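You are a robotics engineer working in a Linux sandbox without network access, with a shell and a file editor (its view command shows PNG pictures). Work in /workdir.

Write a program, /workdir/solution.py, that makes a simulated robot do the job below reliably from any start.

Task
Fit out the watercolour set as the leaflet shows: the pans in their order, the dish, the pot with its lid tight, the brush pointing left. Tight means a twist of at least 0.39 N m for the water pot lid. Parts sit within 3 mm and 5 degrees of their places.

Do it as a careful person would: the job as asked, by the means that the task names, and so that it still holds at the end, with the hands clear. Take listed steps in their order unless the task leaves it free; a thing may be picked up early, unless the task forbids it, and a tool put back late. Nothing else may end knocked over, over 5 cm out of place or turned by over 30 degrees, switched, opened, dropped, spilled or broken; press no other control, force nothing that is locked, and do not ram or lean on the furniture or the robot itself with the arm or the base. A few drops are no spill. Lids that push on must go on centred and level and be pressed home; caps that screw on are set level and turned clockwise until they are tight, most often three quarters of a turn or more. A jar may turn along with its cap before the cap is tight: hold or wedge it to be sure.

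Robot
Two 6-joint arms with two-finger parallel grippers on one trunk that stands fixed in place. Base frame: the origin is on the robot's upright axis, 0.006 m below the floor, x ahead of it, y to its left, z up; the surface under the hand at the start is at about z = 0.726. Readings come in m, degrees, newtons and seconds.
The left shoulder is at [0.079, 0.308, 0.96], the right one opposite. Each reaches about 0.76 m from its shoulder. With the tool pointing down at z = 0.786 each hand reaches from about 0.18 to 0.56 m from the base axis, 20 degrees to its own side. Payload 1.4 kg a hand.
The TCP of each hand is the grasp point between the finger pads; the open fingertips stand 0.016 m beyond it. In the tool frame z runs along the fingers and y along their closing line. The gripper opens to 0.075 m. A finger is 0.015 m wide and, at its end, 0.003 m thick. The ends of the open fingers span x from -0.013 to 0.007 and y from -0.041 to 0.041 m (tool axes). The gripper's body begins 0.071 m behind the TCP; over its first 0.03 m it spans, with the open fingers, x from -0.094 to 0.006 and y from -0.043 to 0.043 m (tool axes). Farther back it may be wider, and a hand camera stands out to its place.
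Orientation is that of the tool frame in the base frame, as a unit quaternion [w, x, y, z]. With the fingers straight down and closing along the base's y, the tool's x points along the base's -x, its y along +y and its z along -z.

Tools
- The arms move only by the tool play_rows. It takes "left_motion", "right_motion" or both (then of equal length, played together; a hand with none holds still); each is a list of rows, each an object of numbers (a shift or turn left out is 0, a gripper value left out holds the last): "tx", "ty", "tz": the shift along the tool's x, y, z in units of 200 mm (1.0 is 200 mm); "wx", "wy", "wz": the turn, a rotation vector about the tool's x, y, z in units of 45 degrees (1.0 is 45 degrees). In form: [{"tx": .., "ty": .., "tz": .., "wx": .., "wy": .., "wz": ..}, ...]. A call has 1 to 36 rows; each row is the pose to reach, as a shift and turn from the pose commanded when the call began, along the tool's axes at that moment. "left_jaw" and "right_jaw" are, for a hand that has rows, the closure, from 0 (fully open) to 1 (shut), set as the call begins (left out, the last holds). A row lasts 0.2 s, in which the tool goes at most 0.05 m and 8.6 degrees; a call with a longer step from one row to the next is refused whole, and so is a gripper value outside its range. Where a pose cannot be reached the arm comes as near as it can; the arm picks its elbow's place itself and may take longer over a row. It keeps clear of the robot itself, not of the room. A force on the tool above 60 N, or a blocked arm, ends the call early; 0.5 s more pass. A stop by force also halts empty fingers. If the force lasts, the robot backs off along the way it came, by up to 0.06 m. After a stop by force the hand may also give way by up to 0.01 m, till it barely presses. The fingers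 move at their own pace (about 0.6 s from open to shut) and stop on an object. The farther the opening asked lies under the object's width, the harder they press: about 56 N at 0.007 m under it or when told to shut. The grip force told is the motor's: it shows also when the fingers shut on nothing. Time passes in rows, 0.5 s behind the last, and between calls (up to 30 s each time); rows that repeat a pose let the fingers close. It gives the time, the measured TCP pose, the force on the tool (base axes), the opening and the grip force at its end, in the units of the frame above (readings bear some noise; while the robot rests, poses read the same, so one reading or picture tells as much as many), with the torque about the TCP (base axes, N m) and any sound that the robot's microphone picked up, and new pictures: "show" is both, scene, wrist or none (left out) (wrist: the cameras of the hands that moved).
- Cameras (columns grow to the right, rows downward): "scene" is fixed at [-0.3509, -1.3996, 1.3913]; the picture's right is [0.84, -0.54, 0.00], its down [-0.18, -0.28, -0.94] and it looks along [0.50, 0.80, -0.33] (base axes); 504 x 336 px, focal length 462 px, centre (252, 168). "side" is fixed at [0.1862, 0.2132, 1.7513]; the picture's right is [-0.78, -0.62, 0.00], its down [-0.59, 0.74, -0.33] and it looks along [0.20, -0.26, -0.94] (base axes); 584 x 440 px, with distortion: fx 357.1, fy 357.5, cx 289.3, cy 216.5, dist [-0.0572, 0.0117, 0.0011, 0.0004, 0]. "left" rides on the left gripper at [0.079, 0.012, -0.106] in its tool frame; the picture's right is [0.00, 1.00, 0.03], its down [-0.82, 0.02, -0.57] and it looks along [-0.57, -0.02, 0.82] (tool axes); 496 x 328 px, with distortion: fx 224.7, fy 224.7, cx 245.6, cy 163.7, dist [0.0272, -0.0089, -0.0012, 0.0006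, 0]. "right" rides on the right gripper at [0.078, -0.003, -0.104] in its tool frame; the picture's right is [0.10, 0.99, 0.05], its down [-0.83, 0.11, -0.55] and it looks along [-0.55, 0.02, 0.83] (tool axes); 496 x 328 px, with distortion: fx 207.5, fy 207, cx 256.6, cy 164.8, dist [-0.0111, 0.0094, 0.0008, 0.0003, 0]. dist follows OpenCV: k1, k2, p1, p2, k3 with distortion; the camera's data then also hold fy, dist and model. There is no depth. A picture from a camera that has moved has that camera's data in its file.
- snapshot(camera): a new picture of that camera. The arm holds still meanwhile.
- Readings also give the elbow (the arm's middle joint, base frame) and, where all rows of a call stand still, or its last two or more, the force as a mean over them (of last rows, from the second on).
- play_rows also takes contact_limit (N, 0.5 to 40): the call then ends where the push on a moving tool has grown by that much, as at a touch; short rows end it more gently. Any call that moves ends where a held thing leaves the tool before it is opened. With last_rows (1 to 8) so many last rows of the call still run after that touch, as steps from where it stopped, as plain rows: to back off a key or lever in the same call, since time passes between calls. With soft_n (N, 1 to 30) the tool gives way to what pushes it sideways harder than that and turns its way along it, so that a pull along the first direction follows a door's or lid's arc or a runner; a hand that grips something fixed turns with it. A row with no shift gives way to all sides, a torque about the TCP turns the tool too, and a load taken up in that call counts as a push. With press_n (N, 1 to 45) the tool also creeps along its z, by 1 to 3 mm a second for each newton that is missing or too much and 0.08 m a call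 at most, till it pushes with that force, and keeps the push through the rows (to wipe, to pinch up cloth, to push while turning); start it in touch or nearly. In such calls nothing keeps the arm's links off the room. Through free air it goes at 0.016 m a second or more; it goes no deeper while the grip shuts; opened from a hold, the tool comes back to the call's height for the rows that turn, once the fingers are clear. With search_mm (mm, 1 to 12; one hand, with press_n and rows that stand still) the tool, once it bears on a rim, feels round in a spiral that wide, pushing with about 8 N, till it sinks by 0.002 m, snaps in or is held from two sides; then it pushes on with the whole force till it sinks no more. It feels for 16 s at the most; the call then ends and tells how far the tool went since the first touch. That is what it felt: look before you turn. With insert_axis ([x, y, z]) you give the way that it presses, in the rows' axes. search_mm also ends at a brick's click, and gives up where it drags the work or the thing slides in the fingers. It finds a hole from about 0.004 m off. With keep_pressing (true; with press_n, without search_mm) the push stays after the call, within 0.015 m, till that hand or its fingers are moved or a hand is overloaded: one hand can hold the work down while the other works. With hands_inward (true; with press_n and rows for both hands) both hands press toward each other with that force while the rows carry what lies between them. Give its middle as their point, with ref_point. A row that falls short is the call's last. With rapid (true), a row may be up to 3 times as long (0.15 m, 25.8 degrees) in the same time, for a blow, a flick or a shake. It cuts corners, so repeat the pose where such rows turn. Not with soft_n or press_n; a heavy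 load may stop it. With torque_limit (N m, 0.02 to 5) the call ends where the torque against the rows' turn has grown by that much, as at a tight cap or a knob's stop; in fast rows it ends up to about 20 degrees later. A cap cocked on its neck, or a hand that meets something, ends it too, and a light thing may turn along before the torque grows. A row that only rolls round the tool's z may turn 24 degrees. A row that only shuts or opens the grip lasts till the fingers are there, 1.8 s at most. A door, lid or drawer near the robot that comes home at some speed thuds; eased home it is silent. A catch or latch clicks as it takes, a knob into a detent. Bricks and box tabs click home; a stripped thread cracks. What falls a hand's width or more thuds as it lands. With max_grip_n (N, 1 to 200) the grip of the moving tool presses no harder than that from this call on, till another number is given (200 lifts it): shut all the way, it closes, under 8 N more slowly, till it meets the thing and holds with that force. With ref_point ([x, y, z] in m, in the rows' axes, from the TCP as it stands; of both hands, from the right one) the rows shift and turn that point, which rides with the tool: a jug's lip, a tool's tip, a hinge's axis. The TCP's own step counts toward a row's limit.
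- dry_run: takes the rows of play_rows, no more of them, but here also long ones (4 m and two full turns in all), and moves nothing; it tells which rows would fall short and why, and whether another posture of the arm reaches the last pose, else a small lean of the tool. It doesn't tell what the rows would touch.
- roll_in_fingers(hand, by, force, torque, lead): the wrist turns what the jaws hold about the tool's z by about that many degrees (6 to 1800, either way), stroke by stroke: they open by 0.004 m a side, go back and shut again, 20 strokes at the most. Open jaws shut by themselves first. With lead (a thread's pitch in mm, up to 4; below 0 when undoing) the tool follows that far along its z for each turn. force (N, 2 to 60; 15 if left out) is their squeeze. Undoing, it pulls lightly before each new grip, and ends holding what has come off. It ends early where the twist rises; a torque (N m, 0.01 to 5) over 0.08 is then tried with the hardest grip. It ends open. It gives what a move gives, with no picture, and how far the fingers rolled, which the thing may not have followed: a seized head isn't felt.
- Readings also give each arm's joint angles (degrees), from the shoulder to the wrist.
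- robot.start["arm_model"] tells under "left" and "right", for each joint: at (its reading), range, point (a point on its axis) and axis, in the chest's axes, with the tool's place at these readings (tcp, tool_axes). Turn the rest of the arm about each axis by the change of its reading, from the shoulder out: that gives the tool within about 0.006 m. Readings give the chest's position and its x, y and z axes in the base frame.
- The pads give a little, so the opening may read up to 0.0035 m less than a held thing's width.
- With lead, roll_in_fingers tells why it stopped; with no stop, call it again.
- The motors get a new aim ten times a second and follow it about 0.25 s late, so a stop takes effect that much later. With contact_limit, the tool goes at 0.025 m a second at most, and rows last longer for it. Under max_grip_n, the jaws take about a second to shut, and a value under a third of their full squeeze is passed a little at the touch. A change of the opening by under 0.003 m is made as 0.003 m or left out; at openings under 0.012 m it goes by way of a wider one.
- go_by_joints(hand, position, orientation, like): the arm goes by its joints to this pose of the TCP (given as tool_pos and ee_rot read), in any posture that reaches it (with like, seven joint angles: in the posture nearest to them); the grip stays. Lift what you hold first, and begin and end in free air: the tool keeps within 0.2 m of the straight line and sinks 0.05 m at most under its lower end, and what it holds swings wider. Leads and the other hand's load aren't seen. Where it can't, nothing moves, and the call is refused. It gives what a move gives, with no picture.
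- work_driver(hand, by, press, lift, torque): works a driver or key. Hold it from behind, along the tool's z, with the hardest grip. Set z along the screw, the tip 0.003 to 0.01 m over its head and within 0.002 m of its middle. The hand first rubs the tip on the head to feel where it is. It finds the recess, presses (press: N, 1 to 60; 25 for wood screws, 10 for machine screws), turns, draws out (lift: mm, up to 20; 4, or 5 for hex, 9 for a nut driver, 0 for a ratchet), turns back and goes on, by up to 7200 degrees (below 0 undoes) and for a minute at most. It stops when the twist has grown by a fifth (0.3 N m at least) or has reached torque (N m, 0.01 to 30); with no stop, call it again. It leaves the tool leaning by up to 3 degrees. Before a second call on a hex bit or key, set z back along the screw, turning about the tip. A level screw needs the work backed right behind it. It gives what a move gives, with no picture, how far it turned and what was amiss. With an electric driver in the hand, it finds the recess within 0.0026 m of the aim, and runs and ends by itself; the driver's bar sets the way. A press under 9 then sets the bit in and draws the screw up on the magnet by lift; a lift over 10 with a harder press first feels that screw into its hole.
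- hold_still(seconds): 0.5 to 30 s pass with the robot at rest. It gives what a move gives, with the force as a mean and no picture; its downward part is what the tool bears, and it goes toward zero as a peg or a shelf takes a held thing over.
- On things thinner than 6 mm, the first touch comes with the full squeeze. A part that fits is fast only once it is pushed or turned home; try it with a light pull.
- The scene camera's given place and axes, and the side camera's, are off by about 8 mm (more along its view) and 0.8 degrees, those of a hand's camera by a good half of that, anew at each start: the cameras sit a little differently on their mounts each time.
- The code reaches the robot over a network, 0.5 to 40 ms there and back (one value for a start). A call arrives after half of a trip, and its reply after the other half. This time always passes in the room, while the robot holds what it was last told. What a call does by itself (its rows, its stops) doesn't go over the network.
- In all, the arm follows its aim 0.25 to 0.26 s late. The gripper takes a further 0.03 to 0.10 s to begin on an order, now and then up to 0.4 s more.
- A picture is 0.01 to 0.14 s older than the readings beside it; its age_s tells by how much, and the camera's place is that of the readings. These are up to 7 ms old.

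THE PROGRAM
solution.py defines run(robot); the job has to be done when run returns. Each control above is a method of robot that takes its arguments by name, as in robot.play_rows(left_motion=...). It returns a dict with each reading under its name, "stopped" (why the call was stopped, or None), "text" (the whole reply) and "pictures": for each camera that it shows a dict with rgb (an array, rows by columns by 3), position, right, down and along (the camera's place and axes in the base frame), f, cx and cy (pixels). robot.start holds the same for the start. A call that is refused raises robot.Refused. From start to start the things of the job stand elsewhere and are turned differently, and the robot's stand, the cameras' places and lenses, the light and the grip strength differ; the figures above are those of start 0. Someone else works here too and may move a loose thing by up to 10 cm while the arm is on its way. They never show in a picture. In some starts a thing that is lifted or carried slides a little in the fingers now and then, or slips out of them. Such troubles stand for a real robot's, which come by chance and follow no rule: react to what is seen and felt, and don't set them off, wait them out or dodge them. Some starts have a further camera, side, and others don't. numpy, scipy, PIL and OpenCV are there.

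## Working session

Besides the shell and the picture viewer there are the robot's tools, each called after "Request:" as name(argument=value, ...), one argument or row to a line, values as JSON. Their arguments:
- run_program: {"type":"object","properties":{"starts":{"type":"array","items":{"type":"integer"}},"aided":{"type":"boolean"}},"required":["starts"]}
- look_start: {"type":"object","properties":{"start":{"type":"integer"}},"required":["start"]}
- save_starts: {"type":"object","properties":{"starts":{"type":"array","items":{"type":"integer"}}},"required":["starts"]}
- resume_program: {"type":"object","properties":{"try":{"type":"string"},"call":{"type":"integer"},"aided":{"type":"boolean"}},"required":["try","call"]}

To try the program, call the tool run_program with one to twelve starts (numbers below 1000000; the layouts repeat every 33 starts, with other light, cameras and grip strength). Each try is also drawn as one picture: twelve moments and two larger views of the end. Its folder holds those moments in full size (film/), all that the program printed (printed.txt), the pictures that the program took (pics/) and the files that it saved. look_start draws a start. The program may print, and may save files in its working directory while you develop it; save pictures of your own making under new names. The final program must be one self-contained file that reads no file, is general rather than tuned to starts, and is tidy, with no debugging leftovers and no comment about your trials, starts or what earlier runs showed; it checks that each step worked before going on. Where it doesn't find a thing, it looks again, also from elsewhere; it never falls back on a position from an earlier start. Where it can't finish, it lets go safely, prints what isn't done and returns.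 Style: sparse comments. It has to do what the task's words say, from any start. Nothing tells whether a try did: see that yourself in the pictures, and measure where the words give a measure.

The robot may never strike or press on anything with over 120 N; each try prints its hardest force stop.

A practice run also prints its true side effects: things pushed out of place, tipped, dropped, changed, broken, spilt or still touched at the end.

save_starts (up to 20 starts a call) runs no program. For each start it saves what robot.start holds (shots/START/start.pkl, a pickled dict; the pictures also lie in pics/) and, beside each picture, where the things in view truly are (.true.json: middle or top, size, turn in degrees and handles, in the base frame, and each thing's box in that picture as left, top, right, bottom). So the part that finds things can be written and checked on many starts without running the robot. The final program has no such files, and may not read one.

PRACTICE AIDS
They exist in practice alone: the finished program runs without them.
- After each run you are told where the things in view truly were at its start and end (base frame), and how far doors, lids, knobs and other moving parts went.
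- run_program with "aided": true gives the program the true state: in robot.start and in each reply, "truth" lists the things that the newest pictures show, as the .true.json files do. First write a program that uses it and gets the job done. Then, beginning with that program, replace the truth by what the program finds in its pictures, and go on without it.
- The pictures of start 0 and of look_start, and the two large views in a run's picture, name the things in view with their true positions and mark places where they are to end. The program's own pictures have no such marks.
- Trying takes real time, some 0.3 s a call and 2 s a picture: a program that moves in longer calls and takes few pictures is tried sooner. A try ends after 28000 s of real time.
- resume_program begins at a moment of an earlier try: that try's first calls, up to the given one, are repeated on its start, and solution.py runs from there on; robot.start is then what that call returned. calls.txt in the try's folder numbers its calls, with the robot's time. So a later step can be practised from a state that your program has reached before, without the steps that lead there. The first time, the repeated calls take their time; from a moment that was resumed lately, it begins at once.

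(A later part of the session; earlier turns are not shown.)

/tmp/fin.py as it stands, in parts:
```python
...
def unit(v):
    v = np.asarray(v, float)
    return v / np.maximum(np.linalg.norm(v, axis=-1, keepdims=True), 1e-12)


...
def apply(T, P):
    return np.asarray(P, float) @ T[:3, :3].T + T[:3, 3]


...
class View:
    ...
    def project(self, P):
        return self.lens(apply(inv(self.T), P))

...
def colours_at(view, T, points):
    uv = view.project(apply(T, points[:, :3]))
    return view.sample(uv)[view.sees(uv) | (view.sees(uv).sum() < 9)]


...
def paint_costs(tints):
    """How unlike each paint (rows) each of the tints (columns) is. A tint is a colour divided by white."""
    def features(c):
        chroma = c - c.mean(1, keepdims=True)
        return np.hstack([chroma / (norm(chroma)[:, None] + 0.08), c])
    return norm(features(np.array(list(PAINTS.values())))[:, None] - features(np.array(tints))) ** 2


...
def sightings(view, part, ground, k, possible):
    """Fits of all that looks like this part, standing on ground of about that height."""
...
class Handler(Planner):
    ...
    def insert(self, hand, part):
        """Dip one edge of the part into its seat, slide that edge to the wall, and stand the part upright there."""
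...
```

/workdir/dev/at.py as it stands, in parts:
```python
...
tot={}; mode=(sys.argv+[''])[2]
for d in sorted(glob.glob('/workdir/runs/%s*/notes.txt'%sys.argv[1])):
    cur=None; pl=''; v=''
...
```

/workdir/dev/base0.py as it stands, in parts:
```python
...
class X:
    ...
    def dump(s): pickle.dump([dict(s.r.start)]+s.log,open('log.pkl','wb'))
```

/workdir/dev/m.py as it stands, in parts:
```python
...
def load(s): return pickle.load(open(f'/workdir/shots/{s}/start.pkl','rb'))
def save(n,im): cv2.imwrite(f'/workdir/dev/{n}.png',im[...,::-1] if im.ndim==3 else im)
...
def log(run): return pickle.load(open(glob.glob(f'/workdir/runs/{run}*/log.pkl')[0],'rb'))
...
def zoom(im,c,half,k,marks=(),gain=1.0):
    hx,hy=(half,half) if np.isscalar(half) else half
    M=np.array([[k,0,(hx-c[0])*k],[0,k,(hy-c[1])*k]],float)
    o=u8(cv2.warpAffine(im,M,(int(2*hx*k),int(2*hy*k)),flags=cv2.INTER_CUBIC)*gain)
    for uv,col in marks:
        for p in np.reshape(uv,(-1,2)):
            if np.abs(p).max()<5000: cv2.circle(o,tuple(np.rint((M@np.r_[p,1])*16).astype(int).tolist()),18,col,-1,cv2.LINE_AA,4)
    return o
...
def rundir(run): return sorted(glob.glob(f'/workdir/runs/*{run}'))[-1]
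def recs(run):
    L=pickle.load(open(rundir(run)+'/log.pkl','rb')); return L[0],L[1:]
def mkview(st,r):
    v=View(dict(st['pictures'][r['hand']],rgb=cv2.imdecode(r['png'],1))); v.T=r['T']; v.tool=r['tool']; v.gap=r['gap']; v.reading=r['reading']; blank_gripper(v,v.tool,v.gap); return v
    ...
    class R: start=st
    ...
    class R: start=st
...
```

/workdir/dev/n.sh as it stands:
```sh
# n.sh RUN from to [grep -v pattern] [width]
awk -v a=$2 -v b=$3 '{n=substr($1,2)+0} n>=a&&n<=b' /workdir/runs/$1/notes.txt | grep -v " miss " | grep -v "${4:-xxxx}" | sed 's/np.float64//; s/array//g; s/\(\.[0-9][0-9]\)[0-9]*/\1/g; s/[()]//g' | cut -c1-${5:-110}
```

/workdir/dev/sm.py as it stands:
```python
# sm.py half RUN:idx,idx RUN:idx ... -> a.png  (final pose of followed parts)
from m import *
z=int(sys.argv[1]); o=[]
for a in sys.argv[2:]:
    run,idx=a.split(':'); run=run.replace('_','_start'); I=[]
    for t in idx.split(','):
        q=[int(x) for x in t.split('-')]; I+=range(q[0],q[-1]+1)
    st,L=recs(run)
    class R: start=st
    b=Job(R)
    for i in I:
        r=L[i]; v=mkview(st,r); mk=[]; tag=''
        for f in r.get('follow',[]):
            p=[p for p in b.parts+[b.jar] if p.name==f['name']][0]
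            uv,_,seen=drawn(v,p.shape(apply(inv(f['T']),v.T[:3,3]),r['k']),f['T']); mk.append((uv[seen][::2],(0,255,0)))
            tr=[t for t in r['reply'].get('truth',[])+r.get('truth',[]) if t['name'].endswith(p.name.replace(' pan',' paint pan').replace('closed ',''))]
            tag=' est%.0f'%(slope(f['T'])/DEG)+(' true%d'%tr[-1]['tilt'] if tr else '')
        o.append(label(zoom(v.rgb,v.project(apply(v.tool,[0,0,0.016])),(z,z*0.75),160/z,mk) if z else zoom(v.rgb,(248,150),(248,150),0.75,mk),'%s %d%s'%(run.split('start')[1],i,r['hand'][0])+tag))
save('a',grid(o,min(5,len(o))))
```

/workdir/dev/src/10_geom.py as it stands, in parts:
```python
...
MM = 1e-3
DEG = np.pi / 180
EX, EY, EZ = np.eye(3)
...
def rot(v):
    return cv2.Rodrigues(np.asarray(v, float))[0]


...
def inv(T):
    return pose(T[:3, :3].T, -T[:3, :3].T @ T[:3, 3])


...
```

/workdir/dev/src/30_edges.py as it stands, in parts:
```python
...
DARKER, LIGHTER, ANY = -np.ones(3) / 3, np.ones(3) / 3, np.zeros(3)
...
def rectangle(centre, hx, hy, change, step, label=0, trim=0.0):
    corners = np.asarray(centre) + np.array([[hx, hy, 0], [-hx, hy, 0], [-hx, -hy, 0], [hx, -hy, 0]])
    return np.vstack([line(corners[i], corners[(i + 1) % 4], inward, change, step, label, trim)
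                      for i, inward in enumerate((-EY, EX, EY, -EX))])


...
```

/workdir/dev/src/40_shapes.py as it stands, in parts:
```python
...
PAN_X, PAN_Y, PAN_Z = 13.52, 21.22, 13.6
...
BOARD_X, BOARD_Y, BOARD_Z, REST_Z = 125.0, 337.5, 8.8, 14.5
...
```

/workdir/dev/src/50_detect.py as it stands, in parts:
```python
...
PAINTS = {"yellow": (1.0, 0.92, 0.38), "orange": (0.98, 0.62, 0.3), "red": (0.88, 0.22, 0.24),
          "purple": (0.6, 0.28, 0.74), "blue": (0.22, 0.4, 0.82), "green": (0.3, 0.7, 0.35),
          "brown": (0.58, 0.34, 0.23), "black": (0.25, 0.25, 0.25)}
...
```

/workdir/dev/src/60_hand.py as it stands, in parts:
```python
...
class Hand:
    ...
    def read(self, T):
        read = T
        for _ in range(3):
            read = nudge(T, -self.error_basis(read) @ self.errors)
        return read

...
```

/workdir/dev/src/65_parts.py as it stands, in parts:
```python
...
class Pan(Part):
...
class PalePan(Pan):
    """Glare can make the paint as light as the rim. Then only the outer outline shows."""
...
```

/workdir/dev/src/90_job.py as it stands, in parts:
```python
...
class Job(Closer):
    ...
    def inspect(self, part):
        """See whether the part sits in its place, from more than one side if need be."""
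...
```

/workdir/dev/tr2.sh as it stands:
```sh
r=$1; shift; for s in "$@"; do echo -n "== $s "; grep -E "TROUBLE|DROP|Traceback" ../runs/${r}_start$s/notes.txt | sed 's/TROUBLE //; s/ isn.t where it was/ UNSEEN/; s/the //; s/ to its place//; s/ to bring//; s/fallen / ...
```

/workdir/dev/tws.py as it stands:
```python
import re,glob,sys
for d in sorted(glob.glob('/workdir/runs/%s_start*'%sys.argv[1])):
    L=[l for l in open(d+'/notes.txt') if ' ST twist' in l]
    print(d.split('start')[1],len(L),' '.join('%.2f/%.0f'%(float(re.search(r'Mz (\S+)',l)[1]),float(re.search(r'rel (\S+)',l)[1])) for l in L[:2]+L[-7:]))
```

Request:
run_program(
  starts=[66,67,69,72,75,78,82],
  aided=true,
)

```text
start 66: the program ran to its end; ended at 1677 s after 1349 calls; force stops 0; side effects: none; picture: runs/033_start66/film.png
truly, at the start (base frame, m): walnut paint holder middle [0.452, -0.096, 0.752], turned -30.0 degrees; yellow paint pan middle [0.483, 0.063, 0.742], turned -14.0 degrees; orange paint pan middle [0.331, 0.147, 0.733], turned -95.0 degrees; red paint pan middle [0.659, 0.109, 0.742], turned 133.0 degrees; purple paint pan middle [0.641, 0.049, 0.742], turned 85.0 degrees; blue paint pan middle [0.552, 0.119, 0.742], turned 126.0 degrees; green paint pan middle [0.567, 0.055, 0.742], turned 85.0 degrees; brown paint pan middle [0.344, 0.085, 0.733], turned 156.0 degrees; black paint pan middle [0.559, 0.182, 0.742], turned 38.0 degrees; mixing dish middle [0.415, -0.289, 0.741], turned -68.0 degrees; water pot middle [0.386, -0.424, 0.75], turned -176.0 degrees; red paint brush middle [0.638, -0.337, 0.749], turned 85.0 degrees; water pot lid middle [0.546, -0.369, 0.741], turned 166.0 degrees; watercolour work board middle [0.561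, -0.112, 0.738], turned -95.0 degrees
truly, at the end (base frame, m): walnut paint holder middle [0.453, -0.095, 0.751], turned -29.0 degrees; yellow paint pan middle [0.383, -0.001, 0.756], turned -29.0 degrees; orange paint pan middle [0.409, -0.015, 0.756], turned -29.0 degrees; red paint pan middle [0.436, -0.03, 0.756], turned 151.0 degrees; purple paint pan middle [0.463, -0.045, 0.756], turned 151.0 degrees; blue paint pan middle [0.489, -0.06, 0.756], turned 151.0 degrees; green paint pan middle [0.516, -0.075, 0.756], turned -29.0 degrees; brown paint pan middle [0.543, -0.09, 0.756], turned 151.0 degrees; black paint pan middle [0.57, -0.105, 0.756], turned 151.0 degrees; mixing dish middle [0.401, -0.085, 0.758], turned -94.0 degrees; water pot middle [0.49, -0.134, 0.765], turned 178.0 degrees; red paint brush middle [0.436, -0.16, 0.768], turned -29.0 degrees; water pot lid middle [0.49, -0.134, 0.786], turned 38.0 degrees; small blue t-shirt middle [0.596, -0.587, 0.761], its own corners (two of the hem, then the upper outer ends) [[0.528, -0.58, 0.728], [0.584, -0.584, 0.728], [0.617, -0.682, 0.728], [0.545, -0.5, 0.732]], the middle of its top edge [0.687, -0.599, 0.728], 21% lying open
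The set is fitted out.

start 67: the program ran to its end; ended at 1925 s after 1371 calls; force stops 0; side effects: none; picture: runs/033_start67/film.png
truly, at the start (base frame, m): walnut paint holder middle [0.335, -0.125, 0.745], turned -88.0 degrees; yellow paint pan middle [0.56, 0.079, 0.737], turned -107.0 degrees; orange paint pan middle [0.41, 0.249, 0.729], turned -175.0 degrees; red paint pan middle [0.494, 0.005, 0.737], turned 90.0 degrees; purple paint pan middle [0.307, 0.07, 0.729], turned 17.0 degrees; blue paint pan middle [0.57, 0.009, 0.737], turned -125.0 degrees; green paint pan middle [0.478, 0.18, 0.737], turned -145.0 degrees; brown paint pan middle [0.398, 0.148, 0.734], turned -59.0 degrees; black paint pan middle [0.497, 0.086, 0.737], turned -50.0 degrees; mixing dish middle [0.362, -0.333, 0.739], turned -116.0 degrees; water pot middle [0.295, -0.422, 0.745], turned 32.0 degrees; red paint brush middle [0.547, -0.384, 0.745], turned -100.0 degrees; water pot lid middle [0.45, -0.408, 0.736], turned 64.0 degrees; watercolour work board middle [0.487, -0.149, 0.733], turned -100.0 degrees
truly, at the end (base frame, m): walnut paint holder middle [0.335, -0.126, 0.745], turned -88.0 degrees; yellow paint pan middle [0.379, -0.015, 0.752], turned 92.0 degrees; orange paint pan middle [0.381, -0.046, 0.752], turned -88.0 degrees; red paint pan middle [0.382, -0.077, 0.752], turned 92.0 degrees; purple paint pan middle [0.383, -0.108, 0.753], turned 92.0 degrees; blue paint pan middle [0.384, -0.139, 0.753], turned -88.0 degrees; green paint pan middle [0.385, -0.17, 0.754], turned 92.0 degrees; brown paint pan middle [0.387, -0.201, 0.754], turned -88.0 degrees; black paint pan middle [0.388, -0.232, 0.754], turned -87.0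 degrees; mixing dish middle [0.315, -0.074, 0.75], turned -173.0 degrees; water pot middle [0.319, -0.177, 0.759], turned -73.0 degrees; red paint brush middle [0.268, -0.146, 0.758], turned -88.0 degrees; water pot lid middle [0.318, -0.177, 0.779], turned 29.0 degrees; small blue t-shirt middle [0.483, -0.626, 0.756], its own corners (two of the hem, then the upper outer ends) [[0.416, -0.613, 0.723], [0.472, -0.622, 0.723], [0.496, -0.723, 0.723], [0.44, -0.535, 0.727]], the middle of its top edge [0.573, -0.646, 0.723], 21% lying open; watercolour work board middle [0.488, -0.149, 0.733], turned -100.0 degrees
The set is fitted out.

start 69: the program ran to its end; ended at 1580 s after 1056 calls; force stops 0; side effects: none; picture: runs/033_start69/film.png
truly, at the start (base frame, m): walnut paint holder middle [0.447, -0.086, 0.745], turned -180.0 degrees; yellow paint pan middle [0.632, 0.231, 0.735], turned 78.0 degrees; orange paint pan middle [0.502, 0.294, 0.726], turned 90.0 degrees; red paint pan middle [0.716, 0.198, 0.735], turned 64.0 degrees; purple paint pan middle [0.672, 0.065, 0.735], turned -131.0 degrees; blue paint pan middle [0.579, 0.158, 0.735], turned 107.0 degrees; green paint pan middle [0.514, 0.097, 0.735], turned 118.0 degrees; brown paint pan middle [0.508, 0.166, 0.735], turned -122.0 degrees; black paint pan middle [0.589, 0.106, 0.735], turned -137.0 degrees; mixing dish middle [0.404, -0.247, 0.736], turned 113.0 degrees; water pot middle [0.398, -0.365, 0.751], turned -120.0 degrees; red paint brush middle [0.594, -0.312, 0.743], turned -104.0 degrees; water pot lid middle [0.511, -0.32, 0.734], turned 129.0 degrees; watercolour work board middle [0.551, -0.075, 0.731], turned -104.0 degrees; small blue t-shirt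 middle [0.513, -0.55, 0.754], its own corners (two of the hem, then the upper outer ends) [[0.447, -0.533, 0.721], [0.502, -0.546, 0.721], [0.519, -0.648, 0.721], [0.476, -0.456, 0.725]], the middle of its top edge [0.601, -0.577, 0.721], 21% lying open; watercolour leaflet middle [0.775, -0.177, 0.851], turned -105.0 degrees
truly, at the end (base frame, m): walnut paint holder middle [0.452, -0.084, 0.745], turned -179.0 degrees; yellow paint pan middle [0.561, -0.13, 0.75], turned 2.0 degrees; orange paint pan middle [0.53, -0.131, 0.75], turned 2.0 degrees; red paint pan middle [0.499, -0.132, 0.75], turned 1.0 degrees; purple paint pan middle [0.469, -0.133, 0.75], turned -178.0 degrees; blue paint pan middle [0.438, -0.133, 0.75], turned -179.0 degrees; green paint pan middle [0.407, -0.134, 0.75], turned -179.0 degrees; brown paint pan middle [0.376, -0.135, 0.75], turned -179.0 degrees; black paint pan middle [0.345, -0.136, 0.75], turned 1.0 degrees; mixing dish middle [0.502, -0.067, 0.751], turned 146.0 degrees; water pot middle [0.399, -0.069, 0.759], turned 111.0 degrees; red paint brush middle [0.431, -0.018, 0.762], turned -179.0 degrees; water pot lid middle [0.399, -0.069, 0.779], turned -177.0 degrees; small blue t-shirt middle [0.513, -0.55, 0.754], its own corners (two of the hem, then the upper outer ends) [[0.447, -0.533, 0.721], [0.502, -0.546, 0.721], [0.519, -0.648, 0.721], [0.476, -0.456, 0.725]], the middle of its top edge [0.601, -0.577, 0.721], 21% lying open
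The set is fitted out.

start 72: the program ran to its end; ended at 1844 s after 1421 calls; force stops 0; side effects: none; picture: runs/033_start72/film.png
truly, at the start (base frame, m): walnut paint holder middle [0.497, -0.059, 0.756], turned -168.0 degrees; yellow paint pan middle [0.425, 0.139, 0.745], turned 144.0 degrees; orange paint pan middle [0.398, 0.232, 0.745], turned -43.0 degrees; red paint pan middle [0.612, 0.104, 0.745], turned -28.0 degrees; purple paint pan middle [0.519, 0.11, 0.745], turned -90.0 degrees; blue paint pan middle [0.57, 0.159, 0.745], turned -43.0 degrees; green paint pan middle [0.531, 0.253, 0.745], turned -34.0 degrees; brown paint pan middle [0.561, 0.209, 0.745], turned -67.0 degrees; black paint pan middle [0.466, 0.067, 0.745], turned 154.0 degrees; mixing dish middle [0.467, -0.313, 0.744], turned -101.0 degrees; water pot middle [0.567, -0.408, 0.763], turned -12.0 degrees; red paint brush middle [0.714, -0.291, 0.754], turned 101.0 degrees; water pot lid middle [0.649, -0.318, 0.744], turned -94.0 degrees; watercolour work board middle [0.567, -0.081, 0.741], turned -79.0 degrees
truly, at the end (base frame, m): walnut paint holder middle [0.487, -0.06, 0.756], turned -167.0 degrees; yellow paint pan middle [0.611, -0.086, 0.761], turned -167.0 degrees; orange paint pan middle [0.579, -0.093, 0.761], turned 13.0 degrees; red paint pan middle [0.546, -0.1, 0.761], turned 13.0 degrees; purple paint pan middle [0.514, -0.107, 0.761], turned -167.0 degrees; blue paint pan middle [0.482, -0.114, 0.761], turned -167.0 degrees; green paint pan middle [0.45, -0.122, 0.761], turned -167.0 degrees; brown paint pan middle [0.418, -0.129, 0.761], turned 13.0 degrees; black paint pan middle [0.386, -0.136, 0.761], turned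 13.0 degrees; mixing dish middle [0.537, -0.03, 0.763], turned 16.0 degrees; water pot middle [0.429, -0.055, 0.771], turned 148.0 degrees; red paint brush middle [0.452, 0.005, 0.773], turned -167.0 degrees; water pot lid middle [0.429, -0.055, 0.792], turned -165.0 degrees
The set is fitted out.

start 75: the program ran to its end; ended at 5292 s after 3151 calls; force stops 0; side effects: none; picture: runs/033_start75/film.png
truly, at the start (base frame, m): walnut paint holder middle [0.51, -0.08, 0.754], turned 71.0 degrees; yellow paint pan middle [0.621, 0.319, 0.735], turned -138.0 degrees; orange paint pan middle [0.502, 0.348, 0.735], turned -12.0 degrees; red paint pan middle [0.599, 0.189, 0.744], turned -31.0 degrees; purple paint pan middle [0.389, 0.171, 0.735], turned -109.0 degrees; blue paint pan middle [0.574, 0.139, 0.744], turned -110.0 degrees; green paint pan middle [0.664, 0.211, 0.744], turned 82.0 degrees; brown paint pan middle [0.328, 0.226, 0.735], turned 88.0 degrees; black paint pan middle [0.65, 0.133, 0.744], turned -94.0 degrees; mixing dish middle [0.4, -0.227, 0.746], turned 115.0 degrees; water pot middle [0.385, -0.39, 0.752], turned -88.0 degrees; red paint brush middle [0.589, -0.285, 0.752], turned 77.0 degrees; water pot lid middle [0.468, -0.298, 0.743], turned -77.0 degrees; watercolour work board middle [0.543, -0.042, 0.74], turned -103.0 degrees; small blue t-shirt middle [0.508, -0.517, 0.763], its own corners (two of the hem, then the upper outer ends) [[0.442, -0.5, 0.73], [0.497, -0.513, 0.729], [0.516, -0.614, 0.729], [0.471, -0.423, 0.734]], the middle of its top edge [0.597, -0.543, 0.73], 21% lying open; watercolour leaflet middle [0.763, -0.145, 0.851], turned -101.0 degrees
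truly, at the end (base frame, m): walnut paint holder middle [0.513, -0.077, 0.754], turned 70.0 degrees; yellow paint pan middle [0.428, -0.165, 0.759], turned -110.0 degrees; orange paint pan middle [0.438, -0.135, 0.759], turned 70.0 degrees; red paint pan middle [0.449, -0.106, 0.759], turned -110.0 degrees; purple paint pan middle [0.46, -0.076, 0.759], turned -110.0 degrees; blue paint pan middle [0.471, -0.046, 0.759], turned -110.0 degrees; green paint pan middle [0.481, -0.016, 0.759], turned 70.0 degrees; brown paint pan middle [0.492, 0.014, 0.759], turned -110.0 degrees; black paint pan middle [0.503, 0.044, 0.759], turned -110.0 degrees; mixing dish middle [0.511, -0.134, 0.761], turned 126.0 degrees; water pot middle [0.547, -0.033, 0.769], turned 167.0 degrees; red paint brush middle [0.583, -0.084, 0.771], turned 70.0 degrees; water pot lid middle [0.547, -0.033, 0.79], turned -28.0 degrees; small blue t-shirt middle [0.508, -0.517, 0.763], its own corners (two of the hem, then the upper outer ends) [[0.442, -0.5, 0.73], [0.497, -0.513, 0.729], [0.516, -0.614, 0.729], [0.471, -0.423, 0.734]], the middle of its top edge [0.597, -0.543, 0.73], 21% lying open
Not done: purple pan, blue pan

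start 78: the program ran to its end; ended at 1511 s after 1069 calls; force stops 0; side effects: none; picture: runs/033_start78/film.png
truly, at the start (base frame, m): walnut paint holder middle [0.437, -0.014, 0.741], turned 171.0 degrees; yellow paint pan middle [0.703, 0.396, 0.722], turned 19.0 degrees; orange paint pan middle [0.535, 0.399, 0.727], turned 152.0 degrees; red paint pan middle [0.48, 0.18, 0.73], turned -76.0 degrees; purple paint pan middle [0.557, 0.207, 0.73], turned -172.0 degrees; blue paint pan middle [0.627, 0.227, 0.73], turned 168.0 degrees; green paint pan middle [0.643, 0.302, 0.73], turned 143.0 degrees; brown paint pan middle [0.369, 0.268, 0.722], turned -98.0 degrees; black paint pan middle [0.554, 0.346, 0.73], turned -96.0 degrees; mixing dish middle [0.413, -0.137, 0.732], turned 111.0 degrees; water pot middle [0.429, -0.261, 0.747], turned 31.0 degrees; red paint brush middle [0.606, -0.189, 0.738], turned -99.0 degrees; water pot lid middle [0.511, -0.216, 0.73], turned -83.0 degrees; watercolour work board middle [0.544, 0.047, 0.726], turned -99.0 degrees; small blue t-shirt middle [0.543, -0.429, 0.749], its own corners (two of the hem, then the upper outer ends) [[0.476, -0.418, 0.717], [0.532, -0.426, 0.716], [0.557, -0.526, 0.716], [0.499, -0.339, 0.72]], the middle of its top edge [0.633, -0.449, 0.716], 21% lying open
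truly, at the end (base frame, m): walnut paint holder middle [0.437, -0.018, 0.741], turned 172.0 degrees; yellow paint pan middle [0.539, -0.082, 0.746], turned 172.0 degrees; orange paint pan middle [0.507, -0.077, 0.745], turned 172.0 degrees; red paint pan middle [0.476, -0.073, 0.745], turned -8.0 degrees; purple paint pan middle [0.445, -0.069, 0.745], turned 172.0 degrees; blue paint pan middle [0.415, -0.065, 0.745], turned 172.0 degrees; green paint pan middle [0.384, -0.061, 0.745], turned 172.0 degrees; brown paint pan middle [0.353, -0.057, 0.745], turned 172.0 degrees; black paint pan middle [0.322, -0.053, 0.745], turned 172.0 degrees; mixing dish middle [0.49, -0.008, 0.747], turned 29.0 degrees; water pot middle [0.387, 0.005, 0.755], turned 86.0 degrees; red paint brush middle [0.426, 0.051, 0.757], turned 172.0 degrees; water pot lid middle [0.387, 0.005, 0.775], turned -29.0 degrees; small blue t-shirt middle [0.543, -0.429, 0.749], its own corners (two of the hem, then the upper outer ends) [[0.476, -0.418, 0.717], [0.532, -0.426, 0.716], [0.557, -0.526, 0.716], [0.499, -0.339, 0.72]], the middle of its top edge [0.633, -0.449, 0.716], 21% lying open
The set is fitted out.

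start 82: the program ran to its end; ended at 1588 s after 1285 calls; force stops 0; side effects: none; picture: runs/033_start82/film.png
truly, at the start (base frame, m): walnut paint holder middle [0.405, 0.043, 0.751], turned -18.0 degrees; yellow paint pan middle [0.565, 0.318, 0.741], turned -163.0 degrees; orange paint pan middle [0.321, 0.412, 0.733], turned 104.0 degrees; red paint pan middle [0.383, 0.282, 0.741], turned 4.0 degrees; purple paint pan middle [0.293, 0.237, 0.733], turned 147.0 degrees; blue paint pan middle [0.495, 0.361, 0.741], turned 23.0 degrees; green paint pan middle [0.447, 0.228, 0.741], turned 36.0 degrees; brown paint pan middle [0.475, 0.302, 0.741], turned -166.0 degrees; black paint pan middle [0.523, 0.262, 0.741], turned -36.0 degrees; mixing dish middle [0.492, -0.13, 0.743], turned -168.0 degrees; water pot middle [0.343, -0.262, 0.749], turned -36.0 degrees; red paint brush middle [0.639, -0.129, 0.749], turned -81.0 degrees; water pot lid middle [0.581, -0.171, 0.74], turned 173.0 degrees; watercolour work board middle [0.509, 0.07, 0.737], turned -81.0 degrees
truly, at the end (base frame, m): walnut paint holder middle [0.411, 0.042, 0.751], turned -19.0 degrees; yellow paint pan middle [0.326, 0.122, 0.756], turned 161.0 degrees; orange paint pan middle [0.355, 0.113, 0.756], turned -19.0 degrees; red paint pan middle [0.384, 0.103, 0.756], turned -19.0 degrees; purple paint pan middle [0.413, 0.093, 0.756], turned 161.0 degrees; blue paint pan middle [0.442, 0.083, 0.756], turned -19.0 degrees; green paint pan middle [0.471, 0.072, 0.756], turned -19.0 degrees; brown paint pan middle [0.499, 0.063, 0.756], turned 160.0 degrees; black paint pan middle [0.528, 0.053, 0.756], turned -19.0 degrees; mixing dish middle [0.357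, 0.043, 0.758], turned -124.0 degrees; water pot middle [0.454, 0.01, 0.765], turned 65.0 degrees; red paint brush middle [0.407, -0.027, 0.768], turned -19.0 degrees; water pot lid middle [0.454, 0.01, 0.785], turned 172.0 degrees; small blue t-shirt middle [0.659, -0.382, 0.76], its own corners (two of the hem, then the upper outer ends) [[0.592, -0.392, 0.728], [0.647, -0.383, 0.727], [0.703, -0.47, 0.727], [0.589, -0.31, 0.732]], the middle of its top edge [0.751, -0.372, 0.728], 21% lying open
The set is fitted out.
```

```bash
cd /workdir/dev; sh tr2.sh 033 66 67 69 72 75 78 82 2>&1 | cut -c1-900; python3 at.py 033 sum 2>&1 | cut -c1-200 | tail -2; python3 tws.py 033 2>&1 | sed 's,/[0-9]*,,g' | cut -c1-200 | tail -7; grep -A6 STIR ../runs/033*/notes.txt | grep -E "STIR|sink|DONE" | cut -c12-80 | tr '\n' ';' | sed 's/notes.txt//g' | cut -c1-900
```

```text
== 66 #76 purple UNSEEN;

== 67 #128 black UNSEEN;

== 69 #150 black doesn't go in;

== 72 
== 75 #220 closed pot doesn't go in;#278 purple isn't in its pocket;#326 not found: purple;#374 not found: purple;#422 not found: purple;#431 blue isn't in its pocket;#488 blue isn't in its pocket;#536 not found: blue;#584 not found: blue;#632 not found: blue;

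== 78 #44 yellow UNSEEN;

== 82 #123 black doesn't go in;

{'pan': [64, 75], 'dish': [7, 7], 'pot': [16, 19], 'lid': [7, 8], 'brush': [7, 7]}
66 61 0.09 0.09 0.40 0.45 0.46 0.43 0.43 0.76 1.02
67 11 0.19 0.30 0.42 0.49 0.60 0.56 0.56 0.85 1.19
69 10 0.19 0.27 0.38 0.38 0.41 0.39 0.43 0.89 1.18
72 48 0.08 0.07 0.39 0.50 0.48 0.49 0.51 0.84 1.17
75 40 0.07 0.09 0.45 0.51 0.54 0.56 0.57 0.68 1.09
78 56 0.09 0.09 0.72 0.69 0.63 0.66 0.68 0.85 0.97
82 30 0.08 0.07 0.36 0.41 0.42 0.47 0.45 0.61 1.00
_start75/:#207 STIR;_start75/-#207 sink -4.16 -3.89;_start75/-#208 DONE False;_start75/:#213 STIR;_start75/-#213 sink -3.77 -3.58;_start75/-#214 DONE False;_start75/:#217 STIR;_start75/-#217 sink -4.19 -4.02;_start75/-#218 DONE False;
```

```bash
cd /workdir/dev; sh n.sh 033_start75 203 214 'xx' 120 | head -48; sh n.sh 033_start75 271 283 'xx' 110 | head -40;  python3 /tmp/t34.py 033_start75 2>&1 | cut -c1-170 | head; python3 sm.py 0 033_75:207,276,277,278 2>&1 | tail -2
```

```text
#203 closed pot 0.78 0.72 72 [ 0.72 0.54 -0.48 0. -0. 0. ] loose 0.04 3.89
#203 holder 0.90 0.86 245 [-0.29 0.68 0.13 -0.15 -0.06 0.03]
#203 AT [-0.42 -0.56 7.22 -6.84 -7.94 0.08] F [-7.4, -4.0, -0.1]
#204 closed pot 0.87 0.75 81 [ 0.61 0.51 -0.4 0. 0. 0. ] loose 0 0
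#204 holder 0.89 0.84 237 [-0.76 1.04 -0.22 -0.06 0.07 0.24]
#204 AT [ 0.47 -2.01 9.66 -7.21 -8.2 -0.26] F [-0.7, -0.9, 2.1]
#205 closed pot 0.82 0.76 77 [ 0.86 0.65 -0.52 0. 0. 0. ] loose 0 0
#205 holder 0.87 0.83 238 [ 0.26 0.81 0.43 0.16 0.01 -0.01]
#205 AT [ 0.21 -1.62 5.61 -7.16 -8.07 0.13] F [2.4, 0.9, 0.5]
#206 closed pot 0.87 0.81 80 [ 0.44 0.44 -0.27 0. -0. 0. ] loose 0.02 2.58
#206 holder 0.90 0.86 238 [-0.19 -0.67 -0.5 0.04 -0.01 0.04]
#206 AT [ 2.63 -1.93 9.28 -7.11 -8.54 0.05] F [-4.9, -2.9, 0.4]
#206 TRY closed pot [-0.76 0.65 0. ] off [ 0.76 -0.56 1.14]
#206 stage [ 2.25 -1.75 0.51] -2.48
#206 stage [ 2.82 -2.92 1.68] -5.36
#206 stage [-0.32 -0.43 0.27] -8.77
#206 stage [-1.41 -0.2 4.58] -5.12
#206 sink -4.86 -5.55
#207 closed pot 0.87 0.78 81 [ 0.43 0.46 -0.27 0. 0. 0. ] loose 0.01 2.71
#207 holder 0.85 0.77 200 [ 0.16 0.6 -0.77 -0.26 -0.01 -0.13]
#207 AT [-1.85 -0.7 -4.6 -0.6 -0.18 0.43] F [-9.6, -6.6, 7.9]
#207 STIR
#207 sink -4.16 -3.89
#208 closed pot 0.84 0.74 78 [ 0.26 0.33 -0.1 0. 0. 0. ] loose 0.01 2.52
#208 holder 0.86 0.79 205 [ 0.59 0.29 0.41 0.26 -0.04 -0.12]
#208 AT [-2. -0.52 -4.53 -0.56 0.44 0.02] F [5.9, 2.6, 8.1]
#208 DONE False
#209 closed pot 0.81 0.73 75 [ 0.31 0.31 -0.15 0. 0. 0. ] loose 0.00 3.5
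#209 holder 0.88 0.84 224 [-0.32 2.6 0.65 -0.15 -0. 0.16]
#209 stands closed pot 0.40 0.33 -0.85
#210 closed pot 0.81 0.75 75 [-0.24 0.02 -0.03 0. -0. 0. ] loose 0.06 3.7
#210 holder 0.90 0.86 240 [-0.58 -1.28 -2.11 0.1 0.23 0.28]
#210 AT [ 3.92 -1.82 11.03 -7.47 -8.43 -0.36] F [-0.6, -0.5, 2.2]
#211 closed pot 0.83 0.79 77 [ 0.07 0.13 -0.25 0. -0. 0. ] loose 0 0
#211 holder 0.89 0.85 240 [ 0.57 -1.47 -0.02 -0.17 -0.03 -0.29]
#211 AT [ 3.18 -0.13 8.55 -7.07 -8.38 0.12] F [-0.7, 0.1, 2.0]
#212 closed pot 0.78 0.70 73 [ 0.34 0.23 -0.47 0. -0. 0. ] loose 0.00 2.6
#212 holder 0.88 0.84 237 [-0.12 0.07 0.22 -0.07 -0.03 -0.06]
#212 AT [ 1.98 -0.24 7.86 -6.97 -8.3 0.05] F [-3.6, -1.8, 0.6]
#212 TRY closed pot [-0.76 0.65 0. ] off [ 0.05 1.24 -0.21]
#212 stage [ 1.57 -2.88 0.62] -2.4
#212 stage [ 1.42 -2.86 0.45] -6.57
#212 stage [-0.9 -0.91 -0.32] -9.37
#212 stage [-1.52 0.18 4.29] -5.47
#212 sink -5.12 -6.32
#212 sink -6.32 -6.72
#213 closed pot 0.84 0.74 78 [-0.18 -0.13 0.22 0. 0. 0. ] loose 0.00 2.17
#213 holder 0.86 0.78 205 [ 0.19 0.85 -1.71 -0.09 0.13 -0.05]
#271 purple pan 1 0.99 98 [-0.82 0.23 -0.81 0. 0. 0.16] loose 0.01 0.92
#272 purple pan 1 0.99 96 [-0.46 -0.25 -1.37 0. -0. -0.44] loose 0.01 0.93
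#272 reach 16.3 [-0.65 -0.13 -2.68 0.15 0.4 -0.31]
#273 purple pan 1 0.99 95 [ 1.03 -0.96 -0.02 0. -0. -0.13] loose 0.01 1.15
#273 reach 0 [ 1.29 -0.1 0.37 0.12 -0.16 -0.33]
#273 gap 41.4 42.3
#274 purple pan 0.99 0.97 109 [-0.06 -0.06 -0.16 0.01 -0. -0.49] loose 0.04 2.03
#274 entry [-1 1 0] 0.09 [ 0.08 -0.01 0.21 0.09]
#275 purple pan 0.99 0.98 109 [-0.1 -0.23 0.22 -0.03 -0.02 0.18] loose 0.08 2.22
#275 holder 0.89 0.87 226 [-0.26 -0.58 -0.38 0.12 0.34 -0.18]
#276 purple pan 0.94 0.87 104 [-0.09 -0.21 0.18 0.03 0.02 -0.15] loose 0.07 2.28
#276 holder 0.81 0.75 202 [ 0.01 0.79 -0.15 0.11 -0.07 0.18]
#276 AT [ 0.8 -1.19 9.72 -7.04 -10.68 -0.19] F [-3.3, -2.0, 1.2]
#276 TRY purple pan [-1 1 0] off [-0.77 0.73 0.62]
#276 stage [ 2.67 -2.8 0.56] -2.35
#276 stage [ 0.17 -0.26 0.64] -3.81
#276 stage [-0.39 1.56 1.52] -4.5
#276 stage [-1.21 2.11 1.58] -5.64
#276 stage [-0.79 1.9 1.45] -5.1
#276 sink -4.5 -4.98
#277 purple pan 0.96 0.92 84 [-0.11 -0.38 0.2 0. 0. -0.19] loose 0.02 1.5
#277 holder 0.77 0.68 179 [-0.25 0.56 0.11 -0.08 -0.4 -0.05]
#277 AT [-0.84 0.15 -4.72 0.25 -0.28 -0.12] F [-7.2, -4.0, 2.4]
#277 DONE True
#278 holder 0.89 0.85 236 [-0.22 2.42 1.31 -0.12 -0.41 0.34]
#278 purple pan 1 0.99 94 [-0.21 -0.88 1.22 0. -0. -0.12] loose 0.00 0.59
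#278 TROUBLE the purple pan isn't in its pocket
#280 holder 0.92 0.87 283 [-0.3 2.92 -0.39 0.17 -0.56 0.42]
#280 purple pan 0.99 0.97 100 [-1.52 -0.46 3.22 0. 0. -0.16] loose 0.02 2.04
#281 holder 0.83 0.76 342 [ 0.1 -1.07 1.53 0.28 0.34 -0.27]
#281 purple pan 0.98 0.97 106 [-0.83 -0.06 2.45 0. 0. 0. ] loose 0.02 1.42
#282 holder 0.96 0.96 255 [-0.3 1.33 0.86 -0.44 -0.19 0.41]
#282 purple pan 1 0.99 111 [-0.31 -0.76 1.8 0. -0. -0.13] loose 0.03 2.56
75 #112 brown l p10 w42 (-1 1) off -0 0 2 est 1.4 -1.5 9.1 r-7 -11 -0 true -3.5 -0.6 17 t13/0 y1 (hover)
75 #208 close r p20 w43 (-1 1) off 1 -1 -2 -5 -9 -5 -6 -4 est -2.0 -0.5 -4.5 r-1 0 0 true 0.3 -0.5 24 t3/0 y37 
75 #214 close r p20 w43 (-1 1) off 0 1 -2 -7 -9 -5 -6 -7 -4 est -2.0 -0.2 -5.0 r-0 -0 0 true -0.9 0.1 23 t4/0 y37 
75 #218 close r p20 w43 (-1 1) off -0 -1 -4 -7 -9 -6 -6 -4 est -2.5 0.2 -5.0 r-0 0 0 true -0.9 0.1 23 t4/0 y37 
```

View /workdir/dev/a.png

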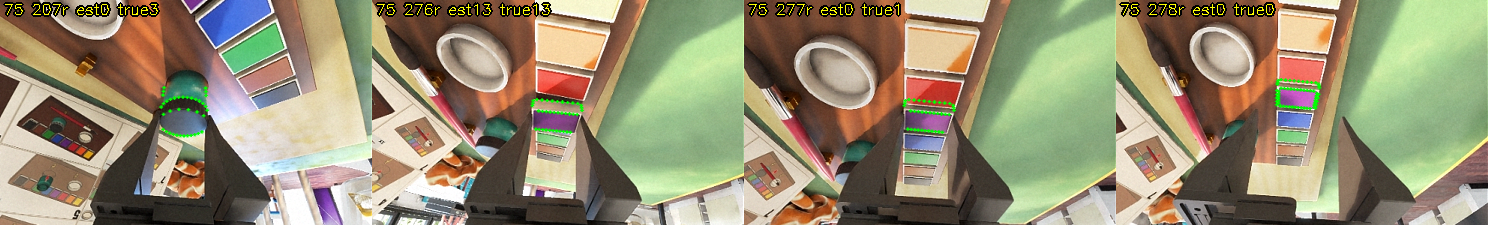

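```bash
cd /workdir/dev; grep -n -E "REVIEW|colours|plan (purple|blue)|TROUBLE" ../runs/033_start75/notes.txt | cut -c1-130 | head -24; sh n.sh 033_start75 253 270 'holder' 100 | grep -E "purple|blue"; cat > /tmp/t40.py <<'EOF'
import sys; sys.path.insert(0,'/workdir/dev')
from m import *
import inspect
print([n for n,f in list(globals().items()) if inspect.isfunction(f) and f.__module__=='m' and 'm.py' in f.__code__.co_filename])
EOF
python3 /tmp/t40.py; grep -n "^def " m.py | cut -c1-150
```

```text
149:#76 plan purple pan 0.44 0.18 0.26 0.0319 left pitch 10 width 42.3 False
180:#84 plan blue pan 1.43 0.335 1.09 0.0319 left pitch 20 width 27 False
729:#220 TROUBLE the closed pot doesn't go in
817:#248 REVIEW
875:#270 colours [0.15 0.15 0.16 0.15 0.03 0.05 0.08 0.05]
876:#270 plan purple pan 0.0341 0.00222 0.0319 0.0319 right pitch 10 width 42.3 False
906:#278 TROUBLE the purple pan isn't in its pocket
919:#326 TROUBLE not found: purple pan
932:#374 TROUBLE not found: purple pan
945:#422 TROUBLE not found: purple pan
946:#422 plan blue pan 0.035 0.00311 0.0319 0.0319 right pitch 10 width 42.3 False
980:#431 TROUBLE the blue pan isn't in its pocket
994:#479 plan blue pan 0.145 0.0501 0.0949 0.0319 right pitch 0 width 42.3 False
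1028:#488 TROUBLE the blue pan isn't in its pocket
1041:#536 TROUBLE not found: blue pan
1054:#584 TROUBLE not found: blue pan
1067:#632 TROUBLE not found: blue pan
1068:#632 REVIEW
1115:#648 colours [0.15 0.15 0.16 0.15 0.03 0.05 0.08 0.05]
#259 purple pan 0.97 0.94 98 [-1.8 -0.52 3.55 0. 0. -0.02] loose 0.03 2.23
#260 purple pan 0.97 0.96 105 [-0.9 0.01 2.49 0. 0. -0.11] loose 0.00 1.1
#261 purple pan 0.98 0.96 109 [-0.47 -0.75 1.97 0. -0. 0.06] loose 0.03 2.67
#262 blue pan 0.98 0.95 99 [-1.99 -0.56 3.01 -0. 0. 0.32] loose 0.03 1.84
#263 blue pan 1 0.99 91 [-1.04 -0.1 2.64 0. 0. -0.03] loose 0.03 1.63
#264 blue pan 0.96 0.92 107 [-0.23 -1.28 2.61 0. -0. -0.1 ] loose 0.04 3.08
#270 plan purple pan 0.03 0.00 0.03 0.03 right pitch 10 width 42.3 False
['load', 'save', 'grid', 'truth', 'src', 'unit', 'norm', 'wrap', 'rot', 'rotvec', 'pose', 'spread', 'squared', 'shift', 'turn', 'inv', 'apply', 'nudge', 'gap_between', 'heading', 'swing', 'levelled', 'slope', 'from_quaternion', 'to_quaternion', 'log', 'u8', 'readT', 'zoom', 'label', 'gridlines', 'calviews', 'scale_of', 'rundir', 'recs', 'mkview', 'note', 'aligned_truth', 'replay', 'calibrated', 'bench', 'partviews', 'followed', 'drawfit', 'drawok']
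2:def load(s): return pickle.load(open(f'/workdir/shots/{s}/start.pkl','rb'))
3:def save(n,im): cv2.imwrite(f'/workdir/dev/{n}.png',im[...,::-1] if im.ndim==3 else im)
4:def grid(ims,c):
13:def truth(s):
19:def src(*names):
22:def log(run): return pickle.load(open(glob.glob(f'/workdir/runs/{run}*/log.pkl')[0],'rb'))
23:def u8(a): return np.clip(a,0,255).astype(np.uint8)
24:def readT(r,h): return pose(from_quaternion(r[h+'_ee_rot']),r[h+'_tool_pos'])
25:def zoom(im,c,half,k,marks=(),gain=1.0):
33:def label(im,t):
35:def gridlines(im,xs,ys,step=0.01):
43:def calviews(run):
57:def scale_of(s): return truth(s)['watercolour work board']['size'][0]/0.675
58:def rundir(run): return sorted(glob.glob(f'/workdir/runs/*{run}'))[-1]
59:def recs(run):
61:def mkview(st,r):
63:def note(*a): pass
64:def aligned_truth(s,H,k):
70:def replay(s):
77:def calibrated(s):
81:def bench(s):
86:def partviews(run):
96:def followed(run,pat='.'):
116:def drawfit(v,b,p,half=(70,55),z=2.2,T=None):
120:def drawok(v,b,p,half=(66,52),z=3,T=None):
126:def followed(run,pat='.'):
```

```bash
cd /workdir/dev; sed -n '59,62p' m.py | cut -c1-330; cat > /tmp/t40.py <<'EOF'
import sys; sys.path.insert(0,'/workdir/dev')
from m import *
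st,L=recs('033_start75'); ims=[]
W={h:np.median([mkview(st,r).white for r in L[:12] if r['hand']==h]) for h in ('left','right')}; print(W)
pickle.dump((st,{i:L[i] for i in list(range(200,222))+list(range(248,330))},W),open('/tmp/sv/75.pkl','wb'))
for i in list(range(250,270))+[278,280,281,282,431]:
    r=L[i]; f=r.get('follow')
    if not f or 'pan' not in f[-1]['name']: continue
    v=mkview(st,r); T=f[-1]['T']; k=r['k']
    paint = colours_at(v, T, rectangle((0, 0, 0), 6, 13, ANY, 3) * k)
    rim = colours_at(v, T, rectangle((0, 0, 0), PAN_X - 0.5, PAN_Y - 0.5, ANY, 3) * k).min(1)
    t=np.median(paint,0)/W[r['hand']]; c=paint_costs([t])[:,0]
    print(i,r['hand'][0],f[-1]['name'][:6],'%.3f %.2f'%(paint.std(0).mean()/v.white,np.percentile(rim,65)/v.white),t.round(2),list(PAINTS)[c.argmin()],c.min().round(2))
    if i in (250,259,260,261): ims.append(v.rgb)
save('a',np.hstack(ims)[:,:])
EOF
python3 /tmp/t40.py
```

```text
def recs(run):
    L=pickle.load(open(rundir(run)+'/log.pkl','rb')); return L[0],L[1:]
def mkview(st,r):
    v=View(dict(st['pictures'][r['hand']],rgb=cv2.imdecode(r['png'],1))); v.T=r['T']; v.tool=r['tool']; v.gap=r['gap']; v.reading=r['reading']; blank_gripper(v,v.tool,v.gap); return v
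{'left': np.float64(225.16666666666666), 'right': np.float64(210.0)}
250 r yellow 0.008 0.85 [1.18 1.19 1.01] yellow 0.57
251 r yellow 0.008 0.88 [1.1  1.1  0.95] yellow 0.44
252 r yellow 0.008 0.88 [1.04 1.03 0.87] yellow 0.32
253 r orange 0.011 0.86 [1.07 0.95 0.74] yellow 0.18
254 r orange 0.007 0.87 [1.07 0.95 0.74] yellow 0.19
255 r orange 0.006 0.84 [1.1  0.96 0.74] yellow 0.2
256 r red pa 0.012 0.83 [1.11 0.52 0.47] orange 0.18
257 r red pa 0.013 0.86 [1.04 0.48 0.43] red 0.14
258 r red pa 0.016 0.83 [1.11 0.49 0.44] red 0.17
259 r purple 0.084 0.86 [0.88 0.33 0.87] purple 0.17
260 r purple 0.087 0.87 [0.93 0.35 0.92] purple 0.22
261 r purple 0.105 0.85 [0.85 0.32 0.84] purple 0.15
262 r blue p 0.065 0.84 [0.34 0.57 1.12] blue 0.13
263 r blue p 0.063 0.81 [0.32 0.53 1.06] blue 0.09
264 r blue p 0.075 0.84 [0.29 0.49 1.  ] blue 0.05
265 r green  0.013 0.79 [0.35 0.89 0.42] green 0.05
266 l brown  0.013 0.81 [0.84 0.39 0.12] brown 0.1
267 l black  0.013 0.82 [0.25 0.2  0.17] black 0.2
278 r purple 0.086 0.81 [0.96 0.42 0.95] purple 0.26
280 r purple 0.087 0.85 [0.93 0.36 0.92] purple 0.22
281 r purple 0.084 0.88 [0.87 0.33 0.86] purple 0.16
282 r purple 0.104 0.83 [0.95 0.35 0.94] purple 0.24
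431 r blue p 0.062 0.81 [0.38 0.55 0.97] blue 0.07
```

View /workdir/dev/a.png

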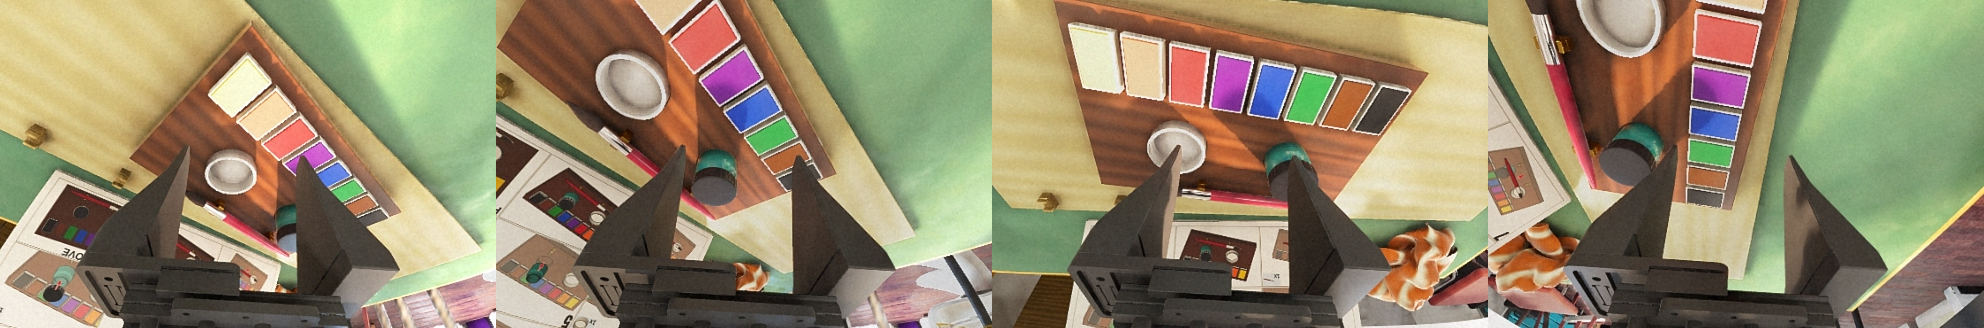

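```bash
cd /workdir/dev; cat > /tmp/t41.py <<'EOF'
import sys,os; sys.path.insert(0,'/workdir/dev')
from m import *
runs=[os.path.basename(os.path.dirname(r)) for r in sorted(glob.glob('/workdir/runs/03[1-9]_start*/log.pkl'))]
class H: pass
for run in runs[int(sys.argv[1])::2]:
    if os.path.exists('/tmp/sv/col_%s.pkl'%run): continue
    st,L=recs(run); W={h:np.median([mkview(st,r).white for r in L[:12] if r['hand']==h]) for h in ('left','right')}
    k=next(x['k'] for x in L if 'k' in x); close=[]; far=[]
    def feat(v,T): return colours_at(v, T, rectangle((0, 0, 0), 6, 13, ANY, 3) * k), colours_at(v, T, rectangle((0, 0, 0), PAN_X - 0.5, PAN_Y - 0.5, ANY, 3) * k)
    for i,r in enumerate(L):
        f=r.get('follow')
        if not f or not f[-1]['name'].endswith(' pan') or 'fallen' in f[-1]['name']: continue
        v=mkview(st,r); T=f[-1]['T']
        close.append((i,r['hand'],f[-1]['name'].split()[0],*feat(v,T),v.white,W[r['hand']],unit(apply(inv(T),v.T[:3,3]))[2],r['gap'],T is not f[-1]['prior']))
    i0=next(i for i,r in enumerate(L) if 'follow' in r); table=L[i0]['follow'][0]['board'][2,3]-BOARD_Z*k
    samples=[Pan('yellow'),Pan('purple'),Pan('blue'),PalePan('yellow')]
    for p in samples: p.check=lambda v,T,k: True
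    for i in list(range(0,6))+list(range(26,40)):
        r=L[i]; v=mkview(st,r); tr=[t for t in r['reply'].get('truth',[])]
        for n,p in enumerate(samples):
            for fit in sightings(v,p,table+6*MM,k,lambda v,p:True):
                far.append((i,n,fit.support,fit.least,*feat(v,fit.T),v.white,v.project(fit.T[:3,3]),fit.T,zoom(v.rgb,v.project(fit.T[:3,3]),(30,30),1.5) if 0 else cv2.getRectSubPix(v.rgb,(70,70),tuple(map(float,v.project(fit.T[:3,3]))))))
    pickle.dump((close,far,open(rundir(run)+'/notes.txt').read()),open('/tmp/sv/col_%s.pkl'%run,'wb')); print(run,len(close),len(far),flush=True); del st,L
EOF
(timeout 570 python3 /tmp/t41.py 0 & timeout 570 python3 /tmp/t41.py 1; wait) 2>&1 | tail -22 | tr '\n' ';' | cut -c1-900
cat > /tmp/t42.py <<'EOF'
import sys,os; sys.path.insert(0,'/workdir/dev')
from m import *
st,L,W=pickle.load(open('/tmp/sv/75.pkl','rb'))
for i in range(200,220):
    T={t['name']:t for t in L[i]['reply'].get('truth',[])}
    if 'water pot' in T and 'walnut paint holder' in T:
        h,p,l=T['walnut paint holder'],T['water pot'],T['water pot lid']; R=rot(-EZ*h['yaw']*DEG)
        print(i,p['tilt'],(R@(np.array(p['centre'])-h['centre'])*1000).round(0),(R@(np.array(l['centre'])-h['centre'])*1000).round(0),end='; ')
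EOF
python3 /tmp/t42.py
```

```text
031_start74 101 310;031_start68 138 262;031_start76 116 407;031_start80 131 405;031_start81 96 383;031_start83 211 220;032_start109 83 267;032_start114 91 339;032_start70 99 297;032_start116 136 204;032_start85 88 367;032_start84 100 338;033_start67 157 258;033_start66 116 311;033_start72 130 370;033_start69 131 312;033_start78 86 358;033_start75 169 335;033_start82 104 380;
200 1 [ 55. -18.  42.] [ 55. -18.  63.]; 201 11 [48. -9. 50.] [44. -7. 71.]; 202 13 [ 51. -14.  37.] [ 47. -13.  58.]; 203 13 [ 51. -14.  35.] [ 47. -13.  56.]; 204 13 [ 52. -16.  38.] [ 48. -14.  58.]; 205 13 [ 51. -15.  34.] [ 48. -14.  54.]; 206 13 [ 54. -16.  37.] [ 50. -14.  58.]; 207 3 [ 53. -18.  24.] [ 51. -18.  44.]; 208 3 [ 53. -18.  24.] [ 52. -18.  44.]; 209 3 [ 55. -19.  44.] [ 54. -20.  65.]; 210 13 [ 55. -16.  39.] [ 51. -13.  59.]; 211 13 [ 54. -14.  37.] [ 50. -13.  57.]; 212 13 [ 53. -15.  36.] [ 49. -12.  56.]; 213 4 [ 53. -18.  23.] [ 51. -19.  44.]; 214 4 [ 52. -17.  23.] [ 51. -18.  44.]; 215 4 [ 54. -20.  44.] [ 53. -19.  65.]; 216 14 [ 53. -18.  37.] [ 49. -15.  58.]; 217 4 [ 52. -17.  23.] [ 51. -18.  44.]; 218 4 [ 52. -17.  23.] [ 51. -18.  44.]; 219 5 [ 58. -22.  50.] [ 56. -21.  71.]; 
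```

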